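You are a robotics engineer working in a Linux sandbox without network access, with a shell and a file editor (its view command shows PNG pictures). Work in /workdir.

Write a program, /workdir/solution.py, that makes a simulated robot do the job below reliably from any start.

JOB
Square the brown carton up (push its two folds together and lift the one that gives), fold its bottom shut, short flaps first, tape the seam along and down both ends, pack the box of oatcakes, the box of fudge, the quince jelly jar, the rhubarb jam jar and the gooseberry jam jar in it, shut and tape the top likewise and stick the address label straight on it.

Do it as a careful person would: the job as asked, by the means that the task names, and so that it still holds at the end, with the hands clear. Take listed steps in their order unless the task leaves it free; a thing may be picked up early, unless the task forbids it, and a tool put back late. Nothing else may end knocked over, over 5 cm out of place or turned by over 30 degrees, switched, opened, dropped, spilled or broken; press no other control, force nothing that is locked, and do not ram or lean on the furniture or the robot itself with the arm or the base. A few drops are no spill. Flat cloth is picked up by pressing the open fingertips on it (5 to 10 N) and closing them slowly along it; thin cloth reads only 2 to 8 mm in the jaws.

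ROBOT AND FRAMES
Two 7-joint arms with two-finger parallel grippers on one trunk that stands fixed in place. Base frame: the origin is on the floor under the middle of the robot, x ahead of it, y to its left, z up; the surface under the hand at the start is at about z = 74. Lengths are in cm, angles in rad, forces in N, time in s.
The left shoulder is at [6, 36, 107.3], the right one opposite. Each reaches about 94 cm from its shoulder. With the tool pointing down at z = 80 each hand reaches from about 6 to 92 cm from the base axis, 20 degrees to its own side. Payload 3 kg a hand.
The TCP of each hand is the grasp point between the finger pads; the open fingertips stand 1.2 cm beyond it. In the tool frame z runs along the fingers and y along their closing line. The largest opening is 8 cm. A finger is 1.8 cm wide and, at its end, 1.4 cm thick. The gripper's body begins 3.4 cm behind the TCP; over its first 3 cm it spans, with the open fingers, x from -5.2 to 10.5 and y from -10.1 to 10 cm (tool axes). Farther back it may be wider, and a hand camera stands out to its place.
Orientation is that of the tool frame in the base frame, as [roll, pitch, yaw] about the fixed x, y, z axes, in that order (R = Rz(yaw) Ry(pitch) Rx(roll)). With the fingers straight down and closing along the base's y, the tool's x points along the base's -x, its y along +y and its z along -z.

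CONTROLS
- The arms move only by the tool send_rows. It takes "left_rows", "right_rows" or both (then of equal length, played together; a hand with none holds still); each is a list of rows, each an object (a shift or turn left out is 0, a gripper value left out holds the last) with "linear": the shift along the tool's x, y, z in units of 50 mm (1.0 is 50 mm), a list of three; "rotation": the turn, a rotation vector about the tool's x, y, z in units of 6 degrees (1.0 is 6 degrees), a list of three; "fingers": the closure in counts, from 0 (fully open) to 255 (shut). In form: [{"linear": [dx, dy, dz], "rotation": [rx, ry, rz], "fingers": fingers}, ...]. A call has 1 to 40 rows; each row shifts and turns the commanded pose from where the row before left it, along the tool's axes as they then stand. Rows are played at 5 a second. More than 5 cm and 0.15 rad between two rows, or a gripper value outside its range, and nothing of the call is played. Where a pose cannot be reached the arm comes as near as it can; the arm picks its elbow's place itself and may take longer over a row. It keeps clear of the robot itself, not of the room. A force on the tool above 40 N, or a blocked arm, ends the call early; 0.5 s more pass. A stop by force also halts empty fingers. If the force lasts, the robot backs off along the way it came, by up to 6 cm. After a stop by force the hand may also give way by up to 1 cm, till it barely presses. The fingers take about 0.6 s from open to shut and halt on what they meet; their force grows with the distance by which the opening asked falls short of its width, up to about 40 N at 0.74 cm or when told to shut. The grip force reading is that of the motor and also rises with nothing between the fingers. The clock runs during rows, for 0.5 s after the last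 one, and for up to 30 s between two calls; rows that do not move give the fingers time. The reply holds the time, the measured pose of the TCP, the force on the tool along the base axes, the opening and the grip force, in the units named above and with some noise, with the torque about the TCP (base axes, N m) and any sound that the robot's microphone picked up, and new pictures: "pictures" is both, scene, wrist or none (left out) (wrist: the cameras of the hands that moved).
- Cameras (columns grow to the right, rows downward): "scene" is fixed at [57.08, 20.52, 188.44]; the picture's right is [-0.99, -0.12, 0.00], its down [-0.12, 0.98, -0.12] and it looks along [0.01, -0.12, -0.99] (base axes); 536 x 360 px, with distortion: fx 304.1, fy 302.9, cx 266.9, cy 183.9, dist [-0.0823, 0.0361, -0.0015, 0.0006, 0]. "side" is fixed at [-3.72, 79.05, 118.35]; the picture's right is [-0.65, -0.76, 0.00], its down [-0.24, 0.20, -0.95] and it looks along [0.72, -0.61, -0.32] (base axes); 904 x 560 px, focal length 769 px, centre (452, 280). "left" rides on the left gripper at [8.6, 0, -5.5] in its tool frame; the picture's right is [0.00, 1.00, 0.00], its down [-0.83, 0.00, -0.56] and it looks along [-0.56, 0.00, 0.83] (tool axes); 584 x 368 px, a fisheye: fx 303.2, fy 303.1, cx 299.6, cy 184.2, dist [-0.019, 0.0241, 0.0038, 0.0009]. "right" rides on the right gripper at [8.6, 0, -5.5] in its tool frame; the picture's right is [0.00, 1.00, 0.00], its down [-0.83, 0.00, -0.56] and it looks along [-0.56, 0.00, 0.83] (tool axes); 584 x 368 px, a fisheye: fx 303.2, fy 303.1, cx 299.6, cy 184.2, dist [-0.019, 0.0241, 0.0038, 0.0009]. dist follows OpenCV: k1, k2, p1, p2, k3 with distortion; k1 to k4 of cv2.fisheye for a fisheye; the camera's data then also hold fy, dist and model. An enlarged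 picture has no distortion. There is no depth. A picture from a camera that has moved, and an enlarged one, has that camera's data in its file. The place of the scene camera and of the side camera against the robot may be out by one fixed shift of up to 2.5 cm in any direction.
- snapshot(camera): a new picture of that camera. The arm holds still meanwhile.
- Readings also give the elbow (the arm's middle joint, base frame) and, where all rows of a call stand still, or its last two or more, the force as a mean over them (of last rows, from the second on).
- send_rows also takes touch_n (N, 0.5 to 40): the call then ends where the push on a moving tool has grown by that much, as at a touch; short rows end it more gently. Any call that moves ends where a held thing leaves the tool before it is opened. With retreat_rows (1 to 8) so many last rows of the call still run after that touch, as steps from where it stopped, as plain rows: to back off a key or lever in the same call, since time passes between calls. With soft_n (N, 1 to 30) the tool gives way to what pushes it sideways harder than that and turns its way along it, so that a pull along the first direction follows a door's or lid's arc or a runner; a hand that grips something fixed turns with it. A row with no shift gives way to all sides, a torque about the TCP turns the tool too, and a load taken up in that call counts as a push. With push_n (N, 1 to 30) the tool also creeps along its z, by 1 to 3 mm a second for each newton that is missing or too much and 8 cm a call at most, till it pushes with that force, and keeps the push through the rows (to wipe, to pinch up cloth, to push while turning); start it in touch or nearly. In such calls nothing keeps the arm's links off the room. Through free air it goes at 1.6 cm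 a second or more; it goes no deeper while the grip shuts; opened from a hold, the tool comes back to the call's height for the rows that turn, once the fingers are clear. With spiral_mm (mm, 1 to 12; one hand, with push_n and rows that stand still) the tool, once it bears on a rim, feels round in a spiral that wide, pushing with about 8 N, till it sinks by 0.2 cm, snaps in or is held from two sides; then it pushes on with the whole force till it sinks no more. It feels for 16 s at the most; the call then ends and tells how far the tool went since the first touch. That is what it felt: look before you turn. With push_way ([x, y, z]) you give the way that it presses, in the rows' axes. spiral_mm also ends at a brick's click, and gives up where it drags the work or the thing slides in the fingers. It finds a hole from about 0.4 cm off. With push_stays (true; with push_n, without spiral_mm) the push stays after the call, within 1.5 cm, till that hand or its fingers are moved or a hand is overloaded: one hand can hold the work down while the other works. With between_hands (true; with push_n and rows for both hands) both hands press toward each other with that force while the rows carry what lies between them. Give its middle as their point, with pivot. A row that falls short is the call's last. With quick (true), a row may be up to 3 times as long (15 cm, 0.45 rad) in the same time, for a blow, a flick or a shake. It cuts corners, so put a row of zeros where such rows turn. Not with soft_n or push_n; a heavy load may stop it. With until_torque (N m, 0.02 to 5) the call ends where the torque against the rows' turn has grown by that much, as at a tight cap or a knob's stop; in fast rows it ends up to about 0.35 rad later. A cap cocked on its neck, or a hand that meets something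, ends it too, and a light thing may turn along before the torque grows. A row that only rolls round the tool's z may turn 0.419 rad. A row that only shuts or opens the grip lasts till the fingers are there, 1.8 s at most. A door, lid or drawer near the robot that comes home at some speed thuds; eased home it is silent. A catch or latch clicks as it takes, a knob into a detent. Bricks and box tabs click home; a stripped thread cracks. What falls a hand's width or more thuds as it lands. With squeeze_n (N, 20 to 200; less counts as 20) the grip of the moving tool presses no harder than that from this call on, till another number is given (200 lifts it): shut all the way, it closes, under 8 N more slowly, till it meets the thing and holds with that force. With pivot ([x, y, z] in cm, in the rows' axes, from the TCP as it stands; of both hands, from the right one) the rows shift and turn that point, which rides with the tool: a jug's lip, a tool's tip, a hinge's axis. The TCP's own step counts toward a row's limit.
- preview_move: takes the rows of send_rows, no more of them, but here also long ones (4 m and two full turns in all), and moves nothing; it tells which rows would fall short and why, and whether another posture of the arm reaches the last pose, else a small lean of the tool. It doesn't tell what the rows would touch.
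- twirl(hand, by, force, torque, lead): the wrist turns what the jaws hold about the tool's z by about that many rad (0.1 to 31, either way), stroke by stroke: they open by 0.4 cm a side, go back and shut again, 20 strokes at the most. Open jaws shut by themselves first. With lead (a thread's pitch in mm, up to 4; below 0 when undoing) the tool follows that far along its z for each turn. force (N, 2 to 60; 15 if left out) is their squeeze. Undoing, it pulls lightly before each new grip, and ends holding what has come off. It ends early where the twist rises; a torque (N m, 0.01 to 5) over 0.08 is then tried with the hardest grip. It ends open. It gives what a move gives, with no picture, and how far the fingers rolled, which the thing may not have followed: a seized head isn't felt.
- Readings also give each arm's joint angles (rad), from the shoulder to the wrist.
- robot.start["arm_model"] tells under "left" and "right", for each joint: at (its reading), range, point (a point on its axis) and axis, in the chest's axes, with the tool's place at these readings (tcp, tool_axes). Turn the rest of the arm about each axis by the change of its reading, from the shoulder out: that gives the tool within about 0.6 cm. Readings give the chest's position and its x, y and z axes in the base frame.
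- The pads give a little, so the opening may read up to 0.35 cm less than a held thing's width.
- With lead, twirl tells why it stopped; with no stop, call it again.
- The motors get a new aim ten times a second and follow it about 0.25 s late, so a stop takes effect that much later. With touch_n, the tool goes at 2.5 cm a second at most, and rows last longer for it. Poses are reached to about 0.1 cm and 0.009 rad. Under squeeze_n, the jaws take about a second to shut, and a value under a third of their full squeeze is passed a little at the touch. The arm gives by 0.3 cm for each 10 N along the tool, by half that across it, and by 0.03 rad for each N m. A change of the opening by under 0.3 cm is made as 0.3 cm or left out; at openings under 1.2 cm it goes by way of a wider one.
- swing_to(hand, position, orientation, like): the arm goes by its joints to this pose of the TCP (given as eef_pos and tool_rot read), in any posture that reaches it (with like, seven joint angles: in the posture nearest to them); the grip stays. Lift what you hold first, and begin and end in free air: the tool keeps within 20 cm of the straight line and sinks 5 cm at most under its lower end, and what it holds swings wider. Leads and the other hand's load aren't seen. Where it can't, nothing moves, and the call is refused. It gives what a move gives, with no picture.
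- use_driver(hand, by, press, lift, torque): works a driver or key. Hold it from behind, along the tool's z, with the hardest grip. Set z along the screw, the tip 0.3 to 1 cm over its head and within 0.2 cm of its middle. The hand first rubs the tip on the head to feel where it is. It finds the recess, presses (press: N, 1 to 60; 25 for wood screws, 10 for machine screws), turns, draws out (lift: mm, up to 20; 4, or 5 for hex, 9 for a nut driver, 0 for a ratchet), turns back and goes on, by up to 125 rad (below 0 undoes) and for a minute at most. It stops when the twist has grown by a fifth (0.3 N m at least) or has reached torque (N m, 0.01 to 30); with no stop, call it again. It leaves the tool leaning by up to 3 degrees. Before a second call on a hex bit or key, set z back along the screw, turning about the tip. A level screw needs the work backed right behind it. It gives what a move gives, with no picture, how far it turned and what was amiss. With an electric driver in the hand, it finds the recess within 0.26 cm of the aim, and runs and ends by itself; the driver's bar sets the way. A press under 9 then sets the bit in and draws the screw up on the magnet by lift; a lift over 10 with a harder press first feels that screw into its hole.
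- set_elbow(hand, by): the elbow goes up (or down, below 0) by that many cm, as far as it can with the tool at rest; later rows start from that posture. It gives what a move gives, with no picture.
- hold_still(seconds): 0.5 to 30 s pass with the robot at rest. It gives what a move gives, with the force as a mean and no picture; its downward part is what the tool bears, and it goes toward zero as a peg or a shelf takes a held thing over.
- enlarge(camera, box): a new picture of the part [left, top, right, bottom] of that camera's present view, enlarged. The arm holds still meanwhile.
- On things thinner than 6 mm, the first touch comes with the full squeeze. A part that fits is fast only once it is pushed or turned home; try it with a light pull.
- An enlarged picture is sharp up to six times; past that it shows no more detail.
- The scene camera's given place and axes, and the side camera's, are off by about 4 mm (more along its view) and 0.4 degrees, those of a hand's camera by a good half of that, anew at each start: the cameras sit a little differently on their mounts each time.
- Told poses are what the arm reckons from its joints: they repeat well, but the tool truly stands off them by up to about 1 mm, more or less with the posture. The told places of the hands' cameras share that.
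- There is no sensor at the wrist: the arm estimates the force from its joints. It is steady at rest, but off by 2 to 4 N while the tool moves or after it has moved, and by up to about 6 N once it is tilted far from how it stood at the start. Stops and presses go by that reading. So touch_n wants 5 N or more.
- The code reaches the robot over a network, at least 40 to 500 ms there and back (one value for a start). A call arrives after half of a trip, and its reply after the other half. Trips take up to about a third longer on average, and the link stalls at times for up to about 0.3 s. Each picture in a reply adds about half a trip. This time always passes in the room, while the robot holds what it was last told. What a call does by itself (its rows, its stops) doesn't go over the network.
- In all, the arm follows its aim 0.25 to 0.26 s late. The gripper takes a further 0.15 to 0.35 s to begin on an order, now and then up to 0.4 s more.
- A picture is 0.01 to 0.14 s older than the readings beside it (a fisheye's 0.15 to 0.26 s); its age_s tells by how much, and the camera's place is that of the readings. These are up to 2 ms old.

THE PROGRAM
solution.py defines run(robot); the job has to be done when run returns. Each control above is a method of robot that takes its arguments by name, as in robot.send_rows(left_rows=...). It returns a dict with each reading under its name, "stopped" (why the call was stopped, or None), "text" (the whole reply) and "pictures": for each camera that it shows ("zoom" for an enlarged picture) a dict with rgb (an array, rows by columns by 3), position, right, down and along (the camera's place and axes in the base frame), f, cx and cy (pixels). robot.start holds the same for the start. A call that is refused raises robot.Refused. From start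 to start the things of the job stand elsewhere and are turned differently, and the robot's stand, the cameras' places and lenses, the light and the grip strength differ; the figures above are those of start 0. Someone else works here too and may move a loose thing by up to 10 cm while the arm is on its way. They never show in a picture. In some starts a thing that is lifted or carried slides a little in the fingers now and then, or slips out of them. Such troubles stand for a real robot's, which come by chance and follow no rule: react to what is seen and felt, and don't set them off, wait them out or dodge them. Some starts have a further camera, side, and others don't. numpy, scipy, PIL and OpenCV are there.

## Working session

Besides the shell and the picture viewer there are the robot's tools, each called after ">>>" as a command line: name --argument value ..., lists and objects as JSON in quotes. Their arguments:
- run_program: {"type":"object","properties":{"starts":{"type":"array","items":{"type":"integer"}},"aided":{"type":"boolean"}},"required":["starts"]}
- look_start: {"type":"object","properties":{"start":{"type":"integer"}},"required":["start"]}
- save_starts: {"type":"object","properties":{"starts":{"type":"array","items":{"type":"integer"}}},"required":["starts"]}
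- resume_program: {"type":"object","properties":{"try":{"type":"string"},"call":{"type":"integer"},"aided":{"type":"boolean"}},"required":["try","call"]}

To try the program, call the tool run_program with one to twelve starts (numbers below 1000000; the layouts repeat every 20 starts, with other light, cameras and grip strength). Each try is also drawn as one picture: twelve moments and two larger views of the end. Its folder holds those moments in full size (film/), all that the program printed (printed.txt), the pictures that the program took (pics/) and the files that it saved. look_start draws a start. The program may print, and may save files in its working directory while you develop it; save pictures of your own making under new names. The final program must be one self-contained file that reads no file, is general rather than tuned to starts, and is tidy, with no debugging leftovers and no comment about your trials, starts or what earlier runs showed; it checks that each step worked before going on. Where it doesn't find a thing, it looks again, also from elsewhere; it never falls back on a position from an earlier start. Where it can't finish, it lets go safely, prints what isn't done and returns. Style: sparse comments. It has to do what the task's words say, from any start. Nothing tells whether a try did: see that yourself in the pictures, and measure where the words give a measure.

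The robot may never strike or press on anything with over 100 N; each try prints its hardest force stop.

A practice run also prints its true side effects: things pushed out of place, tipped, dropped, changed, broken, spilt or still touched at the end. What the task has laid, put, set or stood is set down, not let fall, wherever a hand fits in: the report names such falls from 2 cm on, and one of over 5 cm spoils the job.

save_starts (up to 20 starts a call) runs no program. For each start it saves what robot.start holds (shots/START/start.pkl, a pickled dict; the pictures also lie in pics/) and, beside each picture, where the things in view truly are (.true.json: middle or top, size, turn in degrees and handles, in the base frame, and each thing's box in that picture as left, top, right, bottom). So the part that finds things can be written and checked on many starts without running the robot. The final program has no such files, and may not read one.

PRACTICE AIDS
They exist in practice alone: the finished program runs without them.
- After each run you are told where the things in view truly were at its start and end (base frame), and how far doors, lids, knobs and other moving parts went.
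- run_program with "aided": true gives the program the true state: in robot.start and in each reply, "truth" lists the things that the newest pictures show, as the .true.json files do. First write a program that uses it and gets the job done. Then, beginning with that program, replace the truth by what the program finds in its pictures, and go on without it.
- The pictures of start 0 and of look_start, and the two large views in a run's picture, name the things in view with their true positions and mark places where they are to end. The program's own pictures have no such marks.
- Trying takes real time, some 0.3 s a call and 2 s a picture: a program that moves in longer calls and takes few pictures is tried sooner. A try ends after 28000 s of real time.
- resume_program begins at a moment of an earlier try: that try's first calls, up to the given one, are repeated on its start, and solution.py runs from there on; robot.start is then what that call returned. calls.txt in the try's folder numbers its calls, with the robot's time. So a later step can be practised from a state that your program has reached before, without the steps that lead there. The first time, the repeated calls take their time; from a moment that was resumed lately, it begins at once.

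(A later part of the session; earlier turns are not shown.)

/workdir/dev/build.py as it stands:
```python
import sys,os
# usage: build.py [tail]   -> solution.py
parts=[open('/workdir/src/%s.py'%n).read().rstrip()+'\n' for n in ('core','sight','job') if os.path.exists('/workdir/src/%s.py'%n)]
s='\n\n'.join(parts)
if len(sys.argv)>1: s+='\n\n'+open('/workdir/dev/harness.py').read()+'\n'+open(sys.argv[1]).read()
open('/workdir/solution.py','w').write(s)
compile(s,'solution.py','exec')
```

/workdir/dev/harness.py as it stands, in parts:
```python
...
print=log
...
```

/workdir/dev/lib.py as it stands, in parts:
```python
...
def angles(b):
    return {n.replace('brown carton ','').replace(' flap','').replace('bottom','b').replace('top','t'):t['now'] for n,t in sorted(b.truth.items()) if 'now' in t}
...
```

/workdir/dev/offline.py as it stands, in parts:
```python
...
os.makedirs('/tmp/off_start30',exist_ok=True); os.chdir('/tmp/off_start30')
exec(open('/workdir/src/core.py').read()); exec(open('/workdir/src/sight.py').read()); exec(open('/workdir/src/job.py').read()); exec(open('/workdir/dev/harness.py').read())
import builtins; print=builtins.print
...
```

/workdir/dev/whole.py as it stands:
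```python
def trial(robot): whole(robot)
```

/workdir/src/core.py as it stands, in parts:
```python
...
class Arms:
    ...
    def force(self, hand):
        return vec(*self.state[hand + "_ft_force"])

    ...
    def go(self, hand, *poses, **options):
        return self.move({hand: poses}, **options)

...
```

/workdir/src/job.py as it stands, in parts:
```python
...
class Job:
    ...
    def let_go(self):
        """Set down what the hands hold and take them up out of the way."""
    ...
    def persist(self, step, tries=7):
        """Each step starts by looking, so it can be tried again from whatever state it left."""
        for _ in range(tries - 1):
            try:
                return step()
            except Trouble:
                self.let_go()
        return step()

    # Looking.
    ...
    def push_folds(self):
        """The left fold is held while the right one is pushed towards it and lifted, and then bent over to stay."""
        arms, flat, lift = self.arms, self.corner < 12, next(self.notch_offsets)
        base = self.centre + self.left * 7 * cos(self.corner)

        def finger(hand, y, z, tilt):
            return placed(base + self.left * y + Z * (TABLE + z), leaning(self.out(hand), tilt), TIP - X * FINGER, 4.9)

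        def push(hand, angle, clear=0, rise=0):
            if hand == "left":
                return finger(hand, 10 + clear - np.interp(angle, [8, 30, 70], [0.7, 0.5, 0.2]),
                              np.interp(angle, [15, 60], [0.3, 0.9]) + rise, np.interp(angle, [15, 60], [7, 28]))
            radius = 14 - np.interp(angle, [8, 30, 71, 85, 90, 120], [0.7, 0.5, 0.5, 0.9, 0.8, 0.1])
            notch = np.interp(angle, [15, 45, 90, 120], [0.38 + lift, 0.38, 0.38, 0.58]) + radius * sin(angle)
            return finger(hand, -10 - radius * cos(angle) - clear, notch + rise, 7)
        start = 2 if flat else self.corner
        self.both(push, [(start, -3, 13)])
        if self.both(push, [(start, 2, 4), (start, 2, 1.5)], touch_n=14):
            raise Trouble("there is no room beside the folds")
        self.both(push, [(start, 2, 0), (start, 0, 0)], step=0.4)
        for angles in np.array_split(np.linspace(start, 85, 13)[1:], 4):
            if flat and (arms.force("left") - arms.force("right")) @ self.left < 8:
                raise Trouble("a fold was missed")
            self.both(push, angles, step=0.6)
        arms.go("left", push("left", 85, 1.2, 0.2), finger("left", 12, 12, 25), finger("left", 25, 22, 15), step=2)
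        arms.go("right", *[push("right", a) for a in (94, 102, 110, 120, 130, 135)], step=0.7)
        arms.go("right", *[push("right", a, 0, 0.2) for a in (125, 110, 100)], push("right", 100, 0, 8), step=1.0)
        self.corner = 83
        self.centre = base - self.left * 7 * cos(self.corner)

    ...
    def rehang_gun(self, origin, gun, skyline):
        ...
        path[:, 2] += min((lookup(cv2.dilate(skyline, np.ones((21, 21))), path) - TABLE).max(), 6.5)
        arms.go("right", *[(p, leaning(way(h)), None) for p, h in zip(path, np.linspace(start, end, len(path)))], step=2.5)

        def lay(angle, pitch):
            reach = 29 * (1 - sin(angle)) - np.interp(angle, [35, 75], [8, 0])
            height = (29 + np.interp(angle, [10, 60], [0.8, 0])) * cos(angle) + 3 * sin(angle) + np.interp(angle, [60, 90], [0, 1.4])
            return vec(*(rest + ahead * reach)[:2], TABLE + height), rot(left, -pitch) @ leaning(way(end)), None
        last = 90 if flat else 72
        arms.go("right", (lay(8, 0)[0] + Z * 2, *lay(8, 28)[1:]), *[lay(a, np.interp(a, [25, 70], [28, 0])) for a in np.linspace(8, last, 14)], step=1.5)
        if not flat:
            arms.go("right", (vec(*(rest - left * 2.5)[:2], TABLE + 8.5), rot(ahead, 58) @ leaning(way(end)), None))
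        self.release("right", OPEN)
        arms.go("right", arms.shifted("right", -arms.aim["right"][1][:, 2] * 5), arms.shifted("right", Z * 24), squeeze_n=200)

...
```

```bash
cd /workdir; python3 - <<'EOF'
p='src/job.py'; s=open(p).read()
s=s.replace('''            except Trouble:
                self.let_go()
        return step()
''','''            except Trouble as trouble:
                print(f"Trying again: {str(trouble).split(';')[0]}.")
                self.let_go()
        return step()
''')
open(p,'w').write(s)
EOF
echo 'def trial(robot): whole(robot,0,3)' > /tmp/t.py; python3 dev/build.py /tmp/t.py; sed -n 700,1105p src/job.py
```

```text
                self.gun, self.gun_away = pose, False
                return
            self.rehang_gun(origin, gun, skyline)
        raise Trouble("the tape gun does not lie in its place")

    def tape(self, level):
        """Up the far end, along the seam and down the near end, where the blade cuts."""
        arms = self.arms
        gripped = arms.width("right")

        def gun(x, z, lean, y=0):
            return self.holding(self.at(x, y, level + 0.35 + z), self.gun_axes(lean))

        def near_end(z, give):
            # Pressing here prises the fingers apart, which lowers the roller.
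            return gun(give - 11.5, z + 8.5 * max(arms.width("right") - gripped, 0), 72)

        def steady(height):
            return self.pin(self.at(5.5, 0.5, level + 0.35 + height), 90, 10, OPEN)

        def press(pose, give, most):
            """The tape rips off the roll where the roller presses enough; until it does, press further."""
            heard, first = arms.heard["rip"], give
            while give <= most:
                arms.go("right", pose(give), step=0.6)
                if arms.heard["rip"] > heard:
                    return give + 0.15 * (give > first)
                give += 0.25
            return max(first, most - 0.5)

        def withdraw():
            roller = arms.aim["right"][0] + arms.aim["right"][1] @ self.hold[1].T @ (GUN_ROLLER - self.hold[0])
            x = (roller - self.centre) @ self.along
            for shift in (self.along * 1.5 * np.sign(x) * (abs(x) > 10), Z * (level + 4 - roller[2])):
                with suppress(Trouble):
                    arms.go("right", arms.shifted("right", shift), step=2)
            with suppress(Astray):
                arms.go("right", gun(max(x, -4), 4, 20, -8), gun(max(x, 3), 4, 10, -15))
            self.put_back["right"] = self.return_gun
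            if abs(arms.state["right_joint angles"][2]) > 0.9:
                arms.swing("right", gun(4, 10, 10, -20))
            arms.go("right", gun(2, 4, 10, -17), gun(2, TABLE + 5.5 - level, 10, -17))
            self.return_gun()

        arms.go("right", gun(10, 3, 10, -16))
        arms.swing("right", gun(11, 3, 10, -12))
        if not self.see_hold():
            raise Trouble("the tape gun slid in the fingers")
        self.put_back["right"], self.taping = withdraw, level
        arms.go("right", gun(12.8, 3, 10, -2), gun(12.8, 1, 10), gun(12.8, -4.4, 10))
        wall = 11.4 - press(lambda give: gun(11.5 - give, -4.4, 10), -0.6, 2.2)
        arms.go("right", gun(wall - 0.2, -1, 10), gun(wall - 0.2, 0, 10), gun(wall - 0.4, 0.7, 10), step=0.5)
        depth = 0
        for x, lean in ((7.2, 10), (4.9, 10), (2.6, 10), (0.3, 12), (-2, 15), (-4.3, 20), (-6.6, 27), (-9.2, 35)):
            depth = press(lambda give: gun(x, 0.8 - give - 0.006 * (lean - 10), lean), depth, 0.5)
            if x == 2.6:
                arms.go("left", arms.shifted("left", Z * 4), self.pin(self.at(-5, 12, level + 8), 90, 15, OPEN),
                        self.pin(self.at(0, 20, level + 10), 90, 45, OPEN))
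        arms.go("right", gun(-10.5, 0.6 - depth, 45), gun(-12.4, 0.6, 58), gun(-12.6, -1.1, 72), step=0.7)
        arms.go("left", steady(7), steady(1))
        arms.go("left", steady(-0.7), step=0.4)
        depth = press(lambda give: near_end(-1.1, give), -0.25, 1.3)
        arms.go("right", near_end(-2.7, depth + 0.05), step=0.6)
        depth = press(lambda give: near_end(-4.2, give), depth + 0.1, depth + 0.7)
        cuts = arms.heard["snap"]
        for lean in (56, 46, 41, 36, 32, 28):
            arms.go("right", gun(depth - 11.5 + 0.02 * (56 - lean), -4.2, lean), step=0.6)
            if arms.heard["snap"] > cuts:
                break
        arms.go("right", gun(-13.5, -4.2, lean), step=2)
        arms.go("left", steady(5), (steady(14)[0] + self.left * 22, *steady(0)[1:]))
        arms.go("right", gun(-13.5, 4, 30), step=2)
        withdraw()

    def taped(self, level):
        """Whether the flaps are down and tape shows all along the seam and down both ends."""
        self.ready(*SIDE)
        if min(self.see_flaps(level, (90, 90), (55, 45))[1::2]) < 68:
            return False

        def past_end(hand, height):
            x, y, heading, tilt = (-13, 3, 160, 10) if hand == "left" else (9, -3, -20, 0)
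            return self.at(x, y, level + height), leaning(way(self.heading + heading), tilt), OPEN
        views = self.look(*SIDE)
        self.both(past_end, [16, 6])
        left, right = self.look(*SIDE, fingers=True)
        self.both(past_end, [18])
        spots = [([left], -10.35, z) for z in (-1.3, -2.8, -4.2)] + [([right], 10.35, z) for z in (-1.3, -2.8, -4.2)]
        spots += [(views + [left, right], x, 0) for x in np.linspace(-9.1, 9.1, 12)]
        return min(max(view.stripe(self.at(x, 0, level + 0.35 + z), self.left) for view in among) for among, x, z in spots) > 0.04

    def seal(self, level):
        if self.gun_away:
            self.fetch_gun(level)
        if not (self.taping == level and self.taped(level)):
            self.shut(level)
            self.take_gun()
            self.tape(level)
            if not self.taped(level):
                raise Trouble("the tape does not cover the seam and both ends")
        if not self.in_place(1.6):
            self.realign(level)

    # Turning over.

    def lay_down(self):
        """Squeeze the carton between the hands' bodies and turn its opening towards the robot."""
        def squeeze(hand, pitch, gap, height):
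            point = self.at(0, 0, height) + rot(self.left, pitch + 45) @ (Z * 1.5 - self.along * 3)
            axes = rot(self.left, pitch) @ leaning(self.out(hand), 25)
            return placed(point + self.out(hand) * (7.35 + gap), axes, BLOCK, SHUT)
        self.both(squeeze, [(-20, 5, 104), (-45, 3, 96), (-45, 2, 85.9)])
        self.both(squeeze, [(-45, -0.9, 85.9)], step=0.5)
        self.both(squeeze, [(-45, -0.9, 91.5)], step=1.5)
        self.both(squeeze, [(p, -0.9, 91.5) for p in np.linspace(-45, 45, 13)[1:]])
        self.both(squeeze, [(45, -0.9, 85.5)], step=1.5)
        self.both(squeeze, [(45, -0.9, 84.25), (45, 0.5, 84.25)], step=0.5)
        self.both(squeeze, [(45, 3, 84.25), (45, 4, 96), (10, 6, 108)])

    def stand_upright(self):
        arms, centre = self.arms, self.spot

        def hold(middle, pitch, back=0, opening=None):
            turn = rot(self.left, pitch)
            return middle + turn @ (-self.along * (10.2 + back) - self.left * 7.17), turn @ frame(self.along, Z), opening
        middle = self.at(0, 0, 84.35)
        self.aside("left", 30)
        arms.swing("right", hold(middle + Z * 20, 20, 5))
        arms.go("right", hold(middle + Z * 10, 0, 5, 4.2), hold(middle, 0, 5, 4.2))
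        arms.go("right", hold(middle, 0, 0, 4.2), step=1.5)
        self.pinch_flap()
        arms.go("right", hold(middle + Z * 5, 0), step=1.5)
        arms.go("right", *[hold(middle + Z * 5, p) for p in np.linspace(0, 90, 13)[1:]], hold(centre + Z * 81, 90), step=2)
        arms.go("right", hold(centre + Z * 78.9, 90), step=0.5)
        self.release("right", 4.2)
        arms.go("right", arms.shifted("right", Z * 8))
        self.centre, self.corner = centre, 180 - self.corner

    def turn_over(self):
        on_end = lambda: carton_shape(90, CLOSED, STRAIGHT) @ rot(Y, 90).T + Z * 84.35, [[]], []
        for _ in range(5):
            self.ready(*SIDE)
            # Bottom up and upright it has the same outline; which of the two it is follows from what was done.
            stands, values = self.see(on_end, self.standing(UPRIGHT, (0, 0)) if self.laid else self.standing(BOTTOM_UP, (90, 90)))
            if not stands:
                self.laid = True
                self.stand_upright()
            elif not self.laid:
                self.lay_down()
            else:
                self.corner = values[0]
                if not self.carry_to_spot(UPRIGHT):
                    return
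        raise Trouble("the carton does not stay upright")

    # Packing.

    def splay(self):
        """Bend both long flaps out at once, so that their forces cancel."""
        def push(hand, angle, clear=0, rise=0):
            up, face = self.flap_axes(self.out(hand), angle)
            point = self.at(0, 7 * SIDE[hand], UPRIGHT + rise) + up * 5.2 - face * (clear + FINGER * abs(cos(angle + 15)))
            return placed(point, leaning(self.out(hand), 15), TIP, SHUT)
        self.both(push, [(0, 1.2, 6), (0, 1.2, 0)])
        self.both(push, range(0, -136, -15), step=1.0)
        self.both(push, [(-110, 0, 0), (-85, 0, 0), (-60, 0, 0), (-50, 0, 6)], step=2)

    def inside(self, item):
        return (np.abs((vec(*item.pose[:2], 0) - self.centre) @ rot(Z, self.heading)) < (10, 7, 1)).all()

    def search(self, item):
        """Look from high up for an item that is not where it was."""
        allowed = within(item.pose, 35) & (MAP[..., 0] > self.edge) & (MAP[..., 1] > self.centre[1] - 10)
        for x, y, tilt in ((19, 28, -15), (8, 40, -15), (14, self.centre[1], 0), (30, 24, 5)):
            self.arms.swing("left", (vec(self.edge + x, y, 118), leaning(-X, tilt)))
            views = self.look("left")
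            found = item.find(views, allowed)
            if found:
                return found
            found = not item.length and item.find_lying(views, allowed)
            if found:
                item.pose, item.toppled = found.values, True
                raise Trouble(f"the {item.name} has toppled")
        raise Trouble(f"the {item.name} was not found")

    def pick(self, item, final, pitch, offset):
        """Take an item by its top, turned as little as may be from its final heading."""
        arms = self.arms

        def hand(height, opening=None, crosswise=False):
            if item.length:
                middle = final if self.inside(item) else min(max(final, 80), 170)
                towards = middle + wrap(item.pose[2] - middle, 180)
                towards += math.copysign(90, 130 - towards) * crosswise
            elif self.inside(item):
                towards = final
            elif np.linalg.norm(item.pose[:2] - (6, 36)) > 68:
                towards = 160 if pitch > 0 else 30
            else:
                towards = min(max(final, 40), 200)
            tip = max(74.4 + item.height + height, (79.5 + 0.035 * abs(pitch)) * self.inside(item))
            return placed(vec(*item.pose[:2], tip) + way(towards) * offset, leaning(way(towards), pitch), TIP, opening)
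        for attempt in range(3):
            # Glare may hide an end of a box, so it is seen from the side first.
            arms.swing("left", hand(21, crosswise=bool(item.length)))
            arms.grip("left", OPEN, squeeze_n=200)
            views = self.look("left", fingers=True)
            found = item.find(views, within(item.pose, 15))
            item.pose = (found or self.search(item)).values[:3]
            if not found:
                arms.swing("left", hand(21))
            arms.go("left", hand(18), hand(5))
            closer = item.find(views * bool(item.length) + self.look("left", fingers=True), within(item.pose, 3))
            if closer:
                item.pose = closer.values[:3]
            if closer or attempt:
                arms.go("left", hand(1.5, 6.2), step=2)
                low = hand(-min(item.height - 4.35, 1.45))
                if not arms.go("left", low, step=1.0, touch_n=8) and 3.6 < arms.grip("left", SHUT, squeeze_n=20) < 4.9:
                    self.put_back["left"] = lambda: self.set_down(low)
                    return
                arms.grip("left", 6.2)
            arms.go("left", hand(20))
        raise Trouble(f"the {item.name} could not be taken")

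    def stand_up(self, jar):
        """Take a toppled jar by its middle and turn it so far that it settles on its foot, on the emptied tray."""
        arms, views = self.arms, []
        jar.toppled, jar.packed = False, self.inside(jar)
        if jar.packed:
            return
        for turn in (90, 0):
            arms.swing("left", (vec(*jar.pose[:2], 102), leaning(way(jar.pose[2] + turn))))
            arms.grip("left", OPEN, squeeze_n=200)
            views += self.look("left")
        found = jar.find_lying(views, within(jar.pose, 6))
        if not found or jar.find(views, within(jar.pose, 6)):
            return
        jar.pose = found.values
        middle, axes = posed(X * 0.2, *jar.pose, 77.2), leaning(way(jar.pose[2]), 15)
        arms.swing("left", (middle + Z * 24, axes))
        arms.go("left", (middle + Z * 5, axes, 7))
        arms.go("left", (middle, axes, 7), step=1.0, touch_n=8)
        if not 4.2 < arms.grip("left", SHUT, squeeze_n=20) < 5.2:
            arms.grip("left", 7)
            raise Trouble(f"the {jar.name} was missed")
        self.put_back["left"] = lambda: self.set_down((middle, axes, None))
        arms.go("left", arms.shifted("left", Z * 25), step=3)
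        jar.pose, slant = self.tray, leaning(way(315), -65)
        arms.swing("left", (self.tray + Z * 102, slant))
        arms.go("left", (self.tray + Z * 80, slant, None), step=3)
        arms.go("left", (self.tray + Z * 77.6, slant, None), step=0.4, touch_n=6)
        self.release("left", 5.8)
        arms.go("left", arms.shifted("left", -slant[:, 2] * 6), step=1.5)
        arms.rise("left")

    def set_down(self, pose):
        arms = self.arms
        arms.go("left", arms.shifted("left", Z * (99 - arms.aim["left"][0][2])), *[(pose[0] + Z * z, *pose[1:]) for z in (19, 1)], step=3)
        arms.go("left", (pose[0] - Z * 0.5, *pose[1:]), step=0.5, touch_n=6)
        self.release("left", 6.2)

    def put_in(self, item, x, y, heading, pitch=0.0, offset=0.0):
        """The camera ends up towards `heading` of the carton's frame."""
        arms = self.arms

        def hand(y, z, opening=None):
            towards = way(self.heading + heading)
            inward = np.interp(z, [85, 87], [0, max(abs(x) + (item.length or 0) / 2 - 8.6, 0)])
            return placed(self.at(x, y, z) + towards * (offset + inward), leaning(towards, pitch), TIP, opening)
        self.pick(item, self.heading + heading, pitch, offset)
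        arms.go("left", arms.shifted("left", Z * 19), step=3)
        self.see_flaps(UPRIGHT, (0, -72), hands=["right"])
        arms.go("left", hand(y, 97.5), step=3)
        item.pose = vec(*self.at(x, y, 0)[:2], self.heading)
        floor = 79.5 + 0.035 * abs(pitch)
        for x, y in ((x, y), (x + 0.7, y + 0.3), (x - 0.7, y + 0.3)):
            arms.go("left", hand(y, 87), step=2.5)
            if not arms.go("left", hand(y, 85), hand(y, floor), step=1.0, touch_n=12) or arms.aim["left"][0][2] < floor + 2:
                break
            arms.go("left", hand(y, 87), step=1.5)
        else:
            raise Trouble(f"something is in the way of the {item.name}")
        self.release("left", 4.6)
        arms.go("left", hand(y, 82), step=1.5)
        if item.length:
            arms.go("left", hand(2.8, 82))
            arms.grip("left", 1.3, squeeze_n=200)
            arms.go("left", hand(2.9, 79.5), step=1.0)
            arms.go("left", *[hand(min(2.9, 4.25 - w / 2), 79.5, w) for w in np.linspace(1.7, 5.7, 11)], step=0.5)
            arms.go("left", hand(1.6, 79.5, 4), hand(1.6, 82), step=1.5)
        arms.go("left", hand(y, 101, OPEN), squeeze_n=200)
        if not item.find(self.look("left", fingers=True), within(item.pose, 5)):
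            arms.go("left", (self.at(x, y, 103), leaning(self.left), OPEN))
            if not item.find(self.look("left", fingers=True), within(item.pose, 5)):
                raise Trouble(f"the {item.name} does not stand in the carton")
        item.packed = True

    def pack(self):
        for _ in range(3):
            self.ready(*SIDE)
            if max(self.see_flaps(UPRIGHT, (0, 0), (0, -72))[1::2]) < -50:
                break
            self.splay()
        else:
            raise Trouble("the long flaps do not stay open")
        self.aside("right", 27)
        slots = [(-4.7, -2.0, 0, 0, 1.3), (5.2, -2.0, 180, 0, 1.8), (5.6, 1.8, 180, 17), (0, 1.8, 180, -15), (-5.6, 1.8, 0, 17)]
        for item, slot in sorted(zip(self.items, slots), key=lambda pair: pair[0].toppled):
            if item.toppled:
                self.stand_up(item)
            if not item.packed:
                self.put_in(item, *slot)

    # The label. It bends at two lines, a third of its length apart.

    @staticmethod
    def pinch(point, along, pitch, opening=None):
        """Fingers slanting down along `along`, one above the other, their tips at `point`."""
        left = np.cross(Z, along)
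        return placed(point, rot(left, pitch - 90) @ leaning(-left), TIP, opening)

    def take_label(self):
        arms = self.arms
        for dx, dy, height in ((0, 0, 104), (-5, 4, 114), (5, -4, 114)):
            arms.swing("right", (vec(self.label[0] + dx, self.label[1] + dy, height), leaning(way(self.label[2] - 90))))
            found = find_label(self.look("right"), within(self.label, 15))
            if found:
                break
        else:
            raise Trouble("the label was not found")
        self.label = found.values
        place, along = vec(*self.label[:2], LABEL_HEIGHT), way(self.label[2])

        def hand(x, z, opening=None, pitch=57):
            return self.pinch(place + along * x + Z * z, along, pitch, opening)
        arms.swing("right", hand(0, 22, pitch=85))
        arms.go("right", hand(-6, 5, 3.6), hand(-6, -0.3, 3.6))
        arms.go("right", hand(-3.4, -0.3, 3.6), step=0.7)
        arms.go("right", *[hand(-3.4 + 0.2 * t, -0.3 + 2.5 * t, 3.6 * (1 - t)) for t in np.linspace(0, 1, 9)[1:]])
        arms.grip("right", SHUT)
        self.label_held = True
        with suppress(Astray):
            arms.go("right", hand(-3, 6), hand(0, 14, pitch=62), step=1.2)
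        arms.rise("right")
        arms.swing("right", hand(2, 22, pitch=85))
        if find_label(self.look("right"), within(self.label, 6)):
            self.label_held = False
            arms.grip("right", 3.6)
            raise Trouble("the label was missed")

    def lay_label(self):
        arms = self.arms
        top = UPRIGHT + 0.35

        def hand(angle, pitch, back=0, opening=None):
            bend = self.at(5.7 - 7.65 * cos(angle), -3, top + 7.65 * sin(angle))
            return self.pinch(bend + (Z * sin(pitch) - self.along * cos(pitch)) * (2.3 + back), self.along, pitch, opening)
        high = hand(68, 57)
        arms.swing("right", (high[0] + Z * 12, hand(68, 70)[1]))
        arms.go("right", (high[0] + Z * 2, *high[1:]))
        arms.go("right", *[hand(a, np.interp(a, [5, 68], [48, 57])) for a in np.linspace(68, 5, 10)], step=0.6)
        self.label_laid = True
        arms.go("right", hand(-4, 48), step=0.3, touch_n=7)
        arms.go("right", *[arms.shifted("right", 0, 1.2)] * 3)
        arms.go("right", arms.shifted("right", -self.along * 2.5 + Z * 0.3), step=0.4)
        arms.go("right", arms.shifted("right", Z * 8 - self.along * 3))

    def press_label(self):
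        arms = self.arms
        top, axes = UPRIGHT + 0.35, leaning(-self.left)
        arms.swing("right", (self.at(0, -3, 106), axes))
        arms.go("right", placed(self.at(0, -3, top + 3), axes, TIP, SHUT))
        for opening in (SHUT, 3.6, 7.6):
            for y in (-3, -5.4, -0.6):
                arms.go("right", *[placed(self.at(0, y, top + z), axes, TIP, opening) for z in (2, 2, 0.8, 0.3, 0.1, -0.1, -0.3, -0.3, 2)], step=2.5)
        arms.go("right", arms.shifted("right", Z * 15))

    def label_carton(self):
        self.ready(*SIDE)
        self.aside("left")
        if not self.label_held:
            self.take_label()
        if not self.label_laid:
            self.see_flaps(UPRIGHT, (90, 90), hands=["left"])
            self.lay_label()
        self.press_label()
        self.ready(*SIDE)
        found = find_label(self.look(*SIDE), within(self.centre, 8), UPRIGHT + 0.35)
        if not found or abs(wrap(found.values[2] - self.heading, 180)) > 6:
            raise Trouble("the label does not lie straight on the carton")

    def steps(self):
        return [("finding the things", self.survey), ("checking the cameras", self.calibrate),
                ("squaring the carton up", self.square_up), ("standing it bottom up", self.stand_bottom_up),
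                ("shutting and taping the bottom", lambda: self.seal(BOTTOM_UP)), ("turning it over", self.turn_over),
                ("packing", self.pack), ("shutting and taping the top", lambda: self.seal(UPRIGHT)),
                ("sticking the label on", self.label_carton)]


def run(robot):
    job = Job(robot)
    steps = job.steps()
    for done, (_, step) in enumerate(steps):
        try:
            job.persist(step)
```

>>> run_program --starts '[120,132]' --aided true

```text
start 120: the program ran to its end; ended at 111 s after 54 calls; force stops 0; side effects: none; picture: runs/087_start120/film.png
truly, at the start (base frame, cm): brown carton middle [63.1, 11.4, 74.2], turned -83.0 degrees; box of oatcakes middle [69.7, 50.8, 77.4], turned -41.0 degrees; brown carton inside top [58.9, 10.9, 81.3], turned -83.0 degrees; box of fudge middle [69.3, 39.6, 77.1], turned -41.0 degrees; quince jelly jar middle [55.1, 37.6, 77.5], turned -41.0 degrees; rhubarb jam jar middle [62.6, 32.5, 77.5], turned -41.0 degrees; gooseberry jam jar middle [61.0, 44.4, 77.5], turned -41.0 degrees; address label middle [59.2, -40.1, 81.5], turned -104.0 degrees; brown carton back bottom flap middle [56.6, -3.5, 75.1], turned to 0.0 degrees (shut 90.0, open 0.0); brown carton right bottom flap middle [57.4, -6.5, 74.4], turned to -0.0 degrees (shut 90.0, open 0.0); brown carton front bottom flap middle [54.8, 10.3, 74.2], turned to 0.0 degrees (shut 90.0, open 0.0); preserves tray middle [64.7, 41.9, 74.5], turned -41.0 degrees; brown carton left bottom flap middle [54.8, 13.4, 74.8], turned to 0.0 degrees (shut 90.0, open 0.0); brown carton back wall middle [64.9, -2.4, 75.1], turned to 178.0 degrees (shut 90.0, open 0.0); brown carton right wall middle [65.3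, -5.5, 74.4], turned to 2.0 degrees (shut 90.0, open 0.0); brown carton left wall middle [62.7, 14.4, 74.8], turned to 2.0 degrees (shut 90.0, open 0.0)
truly, at the end (base frame, cm): box of oatcakes middle [69.7, 50.8, 77.4], turned -41.0 degrees; brown carton inside top [54.8, 9.6, 81.3], turned -119.0 degrees; box of fudge middle [69.3, 39.6, 77.1], turned -41.0 degrees; quince jelly jar middle [55.1, 37.6, 77.5], turned -41.0 degrees; rhubarb jam jar middle [62.6, 32.5, 77.5], turned -41.0 degrees; gooseberry jam jar middle [61.0, 44.4, 77.5], turned -41.0 degrees; address label middle [59.2, -40.1, 81.5], turned -104.0 degrees; brown carton back wall middle [56.9, 4.8, 88.2], turned to 103.4 degrees (shut 90.0, open 0.0); brown carton back bottom flap middle [49.6, 8.8, 88.1], turned to 0.5 degrees (shut 90.0, open 0.0); brown carton back top flap middle [64.2, 0.7, 88.2], turned to 0.0 degrees (shut 90.0, open 0.0); brown carton right wall middle [52.7, -2.7, 81.1], turned to 76.6 degrees (shut 90.0, open 0.0); brown carton left wall middle [62.6, 15.1, 81.2], turned to 76.6 degrees (shut 90.0, open 0.0); brown carton left bottom flap middle [55.6, 18.9, 81.2], turned to 0.4 degrees (shut 90.0, open 0.0); brown carton right bottom flap middle [45.7, 1.2, 81.1], turned to -0.1 degrees (shut 90.0, open 0.0); brown carton right top flap middle [59.7, -6.6, 81.1], turned to -0.0 degrees (shut 90.0, open 0.0); brown carton left top flap middle [69.6, 11.2, 81.2], turned to 0.0 degrees (shut 90.0, open 0.0)
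truly, parts that move: brown carton back bottom flap turns from 90 (shut) to 0 (open) degrees: 0 at the start, 0 to 0.5 on the way, 0.5 at the end; brown carton right bottom flap turns from 90 (shut) to 0 (open) degrees: -0 at the start, -0.1 to -0 on the way, -0.1 at the end; brown carton front bottom flap turns from 90 (shut) to 0 (open) degrees: 0 at the start, 0 to 0 on the way, 0 at the end; brown carton left bottom flap turns from 90 (shut) to 0 (open) degrees: 0 at the start, 0 to 0.4 on the way, 0.4 at the end; brown carton back wall turns from 90 (shut) to 0 (open) degrees: 178 at the start, 45.3 to 178 on the way, 103.4 at the end; brown carton right wall turns from 90 (shut) to 0 (open) degrees: 2 at the start, 2 to 134.7 on the way, 76.6 at the end; brown carton left wall turns from 90 (shut) to 0 (open) degrees: 2 at the start, 2 to 134.7 on the way, 76.6 at the end; brown carton left top flap turns from 90 (shut) to 0 (open) degrees: 0 at the start, 0 to 0 on the way, 0 at the end

start 132: the program ran to its end; ended at 97 s after 54 calls; force stops 0; side effects: none; picture: runs/087_start132/film.png
truly, at the start (base frame, cm): brown carton middle [46.3, 13.9, 74.2], turned -74.0 degrees; box of oatcakes middle [61.1, 41.3, 77.4], turned -119.0 degrees; brown carton inside top [42.2, 12.7, 81.3], turned -74.0 degrees; box of fudge middle [50.0, 39.6, 77.1], turned -119.0 degrees; quince jelly jar middle [45.3, 53.1, 77.5], turned -119.0 degrees; rhubarb jam jar middle [41.8, 44.8, 77.5], turned -119.0 degrees; gooseberry jam jar middle [53.2, 48.7, 77.5], turned -119.0 degrees; address label middle [51.2, -42.0, 81.5], turned -73.0 degrees; brown carton back wall middle [50.2, 0.5, 75.1], turned to 178.0 degrees (shut 90.0, open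 0.0); brown carton back bottom flap middle [42.1, -1.9, 75.1], turned to 0.0 degrees (shut 90.0, open 0.0); brown carton right wall middle [51.0, -2.4, 74.4], turned to 2.0 degrees (shut 90.0, open 0.0); brown carton back top flap middle [58.2, 2.8, 75.1], turned to 0.0 degrees (shut 90.0, open 0.0); brown carton right bottom flap middle [43.3, -4.6, 74.4], turned to -0.0 degrees (shut 90.0, open 0.0); brown carton right top flap middle [58.7, -0.2, 74.4], turned to -0.0 degrees (shut 90.0, open 0.0); brown carton left wall middle [45.4, 16.8, 74.8], turned to 2.0 degrees (shut 90.0, open 0.0); brown carton front bottom flap middle [38.2, 11.6, 74.2], turned to 0.0 degrees (shut 90.0, open 0.0)
truly, at the end (base frame, cm): box of oatcakes middle [61.1, 41.3, 77.4], turned -119.0 degrees; brown carton inside top [37.9, 7.6, 81.3], turned -104.0 degrees; box of fudge middle [50.0, 39.6, 77.1], turned -119.0 degrees; quince jelly jar middle [45.3, 53.1, 77.5], turned -119.0 degrees; rhubarb jam jar middle [41.8, 44.8, 77.5], turned -119.0 degrees; gooseberry jam jar middle [53.2, 48.7, 77.5], turned -119.0 degrees; address label middle [51.2, -42.0, 81.5], turned -73.0 degrees; brown carton back wall middle [41.2, 3.5, 88.2], turned to 103.4 degrees (shut 90.0, open 0.0); brown carton back top flap middle [49.4, 1.6, 88.2], turned to 0.1 degrees (shut 90.0, open 0.0); brown carton back bottom flap middle [33.1, 5.5, 88.1], turned to 0.5 degrees (shut 90.0, open 0.0); brown carton right wall middle [39.2, -4.8, 81.1], turned to 76.6 degrees (shut 90.0, open 0.0); brown carton left wall middle [44.0, 15.0, 81.2], turned to 76.6 degrees (shut 90.0, open 0.0); brown carton right top flap middle [47.0, -6.7, 81.1], turned to -0.0 degrees (shut 90.0, open 0.0); brown carton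 right bottom flap middle [31.4, -2.9, 81.1], turned to -0.0 degrees (shut 90.0, open 0.0); brown carton left top flap middle [51.7, 13.1, 81.2], turned to 0.2 degrees (shut 90.0, open 0.0); brown carton left bottom flap middle [36.2, 16.8, 81.2], turned to 0.4 degrees (shut 90.0, open 0.0)
truly, parts that move: brown carton back wall turns from 90 (shut) to 0 (open) degrees: 178 at the start, 45 to 178 on the way, 103.4 at the end; brown carton back bottom flap turns from 90 (shut) to 0 (open) degrees: 0 at the start, 0 to 0.5 on the way, 0.5 at the end; brown carton right wall turns from 90 (shut) to 0 (open) degrees: 2 at the start, 2 to 135 on the way, 76.6 at the end; brown carton back top flap turns from 90 (shut) to 0 (open) degrees: 0 at the start, 0 to 0.1 on the way, 0.1 at the end; brown carton right bottom flap turns from 90 (shut) to 0 (open) degrees: -0 at the start, -0 to -0 on the way, -0 at the end; brown carton right top flap turns from 90 (shut) to 0 (open) degrees: -0 at the start, -0 to -0 on the way, -0 at the end; brown carton left wall turns from 90 (shut) to 0 (open) degrees: 2 at the start, 2 to 135 on the way, 76.6 at the end; brown carton front bottom flap turns from 90 (shut) to 0 (open) degrees: 0 at the start, 0 to 0.1 on the way, 0.1 at the end
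```

```bash
cd /workdir; for s in 120 132; do echo == $s; grep -E "push_folds|RETRY" runs/087_start$s/log.txt | cut -c1-150; done; python3 dev/build.py; awk 'length>150 {print FILENAME": "FNR": "length}' src/*.py; grep -n "open(\|pickle\|workdir" solution.py | head
```

```text
== 120
#40 push_folds:963 t=74 L[61.8 14.  88.4] F[-1 -1  1] w4.90 R[ 48.  -11.2  89.1] F[0 0 3] w4.90
#41 push_folds:964 t=80 L[64.2 18.4 76.9] F[0 0 0] w4.90 R[ 45.6 -15.4  77.6] F[0 0 4] w4.90
#42 push_folds:966 t=82 L[63.6 17.3 75.5] F[ 8 12  1] w4.90 R[ 46.3 -14.2  75.9] F[ -9 -15   4] w4.90
#43 push_folds:970 t=85 R[ 46.8 -13.2  80.7] F[ -5 -13   6] w4.90 | None None/None Bw=158 lw=22 rw=22
#44 push_folds:970 t=87 L[63.7 17.6 75.6] F[ 6  7 -1] w4.90 R[ 48.2 -10.9  85. ] F[ -5 -12  10] w4.90 | None None/None Bw=135 lw=45 rw=45
#45 push_folds:970 t=90 R[50.2 -7.3 88. ] F[-3 -8 10] w4.90 | None None/None Bw=114 lw=66 rw=66
#46 push_folds:970 t=92 L[64.  18.1 75.7] F[ 7 11  0] w4.90 R[52.4 -3.2 89.4] F[ -5 -10  21] w4.88 | None None/None
#47 push_folds:971 t=96 L[70.9 30.5 97. ] F[ 0 -2  2] w4.90 R[52.5 -3.  89.4] F[ 0 -3 18] w4.89 | None None/None Bw=95 lw=85 rw=85
#48 push_folds:972 t=101 R[57.8  6.6 85.7] F[1 0 7] w4.90 | None None/None Bw=45 lw=135 rw=135
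#49 push_folds:973 t=105 R[54.  -0.1 96.9] F[-1 -1  2] w4.90 | None None/None Bw=103 lw=77 rw=77
== 132
#40 push_folds:963 t=63 L[43.7 14.2 88.4] F[-3 -1 -1] w4.90 R[ 36.9 -13.8  89. ] F[0 0 0] w4.90
#41 push_folds:964 t=68 L[44.9 19.1 76.9] F[ 0 -2 -2] w4.90 R[ 35.7 -18.7  77.5] F[3 0 2] w4.90
#42 push_folds:966 t=71 L[44.6 17.6 75.4] F[ 2 13  0] w4.90 R[ 36.  -17.3  76. ] F[ -1 -12  -1] w4.90
#43 push_folds:970 t=73 L[44.6 17.7 75.4] F[ 2 11 -3] w4.90 R[ 36.3 -16.3  80.6] F[ -2 -13   4] w4.91 | None None/None Bw=158 lw=22 rw=22
#44 push_folds:970 t=76 L[44.8 18.  75.6] F[ 4  9 -3] w4.91 R[ 37.  -13.7  84.8] F[ -1 -14   9] w4.90 | None None/None Bw=136 lw=44 rw=44
#45 push_folds:970 t=78 L[44.7 18.2 75.6] F[ 2  5 -3] w4.91 R[38.  -9.7 87.9] F[-1 -7  9] w4.90 | None None/None Bw=115 lw=65 rw=65
#46 push_folds:970 t=80 L[44.9 18.5 75.7] F[ 3 12 -2] w4.90 R[39.2 -5.1 89.3] F[ -1 -12  22] w4.90 | None None/None Bw=94 lw=86 rw=86
#47 push_folds:971 t=84 L[48.2 32.5 97. ] F[ 1 -1 -2] w4.90 R[39.3 -4.9 89.4] F[ 1 -4 20] w4.90 | None None/None Bw=96 lw=84 rw=84
#48 push_folds:972 t=88 R[41.7  5.7 85.6] F[ 0 -3  4] w4.90 | None None/None Bw=45 lw=135 rw=135
#49 push_folds:973 t=92 R[40.  -1.6 96.7] F[1 1 0] w4.90 | None None/None Bw=103 lw=77 rw=77
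src/job.py: 665: 153
```

```bash
cd /workdir; python3 - <<'EOF'
p='src/job.py'; s=open(p).read()
s=s.replace('''if flat and (arms.force("left") - arms.force("right")) @ self.left < 8:''','''if flat and angles[0] < 60 and (arms.force("left") - arms.force("right")) @ self.left < 8:''')
s=s.replace('''        arms.go("right", (lay(8, 0)[0] + Z * 2, *lay(8, 28)[1:]), *[lay(a, np.interp(a, [25, 70], [28, 0])) for a in np.linspace(8, last, 14)], step=1.5)
''','''        arms.go("right", (lay(8, 0)[0] + Z * 2, *lay(8, 28)[1:]),
                *[lay(a, np.interp(a, [25, 70], [28, 0])) for a in np.linspace(8, last, 14)], step=1.5)
''')
open(p,'w').write(s)
EOF
python3 dev/build.py dev/whole.py; python3 dev/smoke.py 3 2>/dev/null | tail -1; python3 dev/build.py; cp -r src backup/src_088
```

```text
=== END call 386 t=757
```

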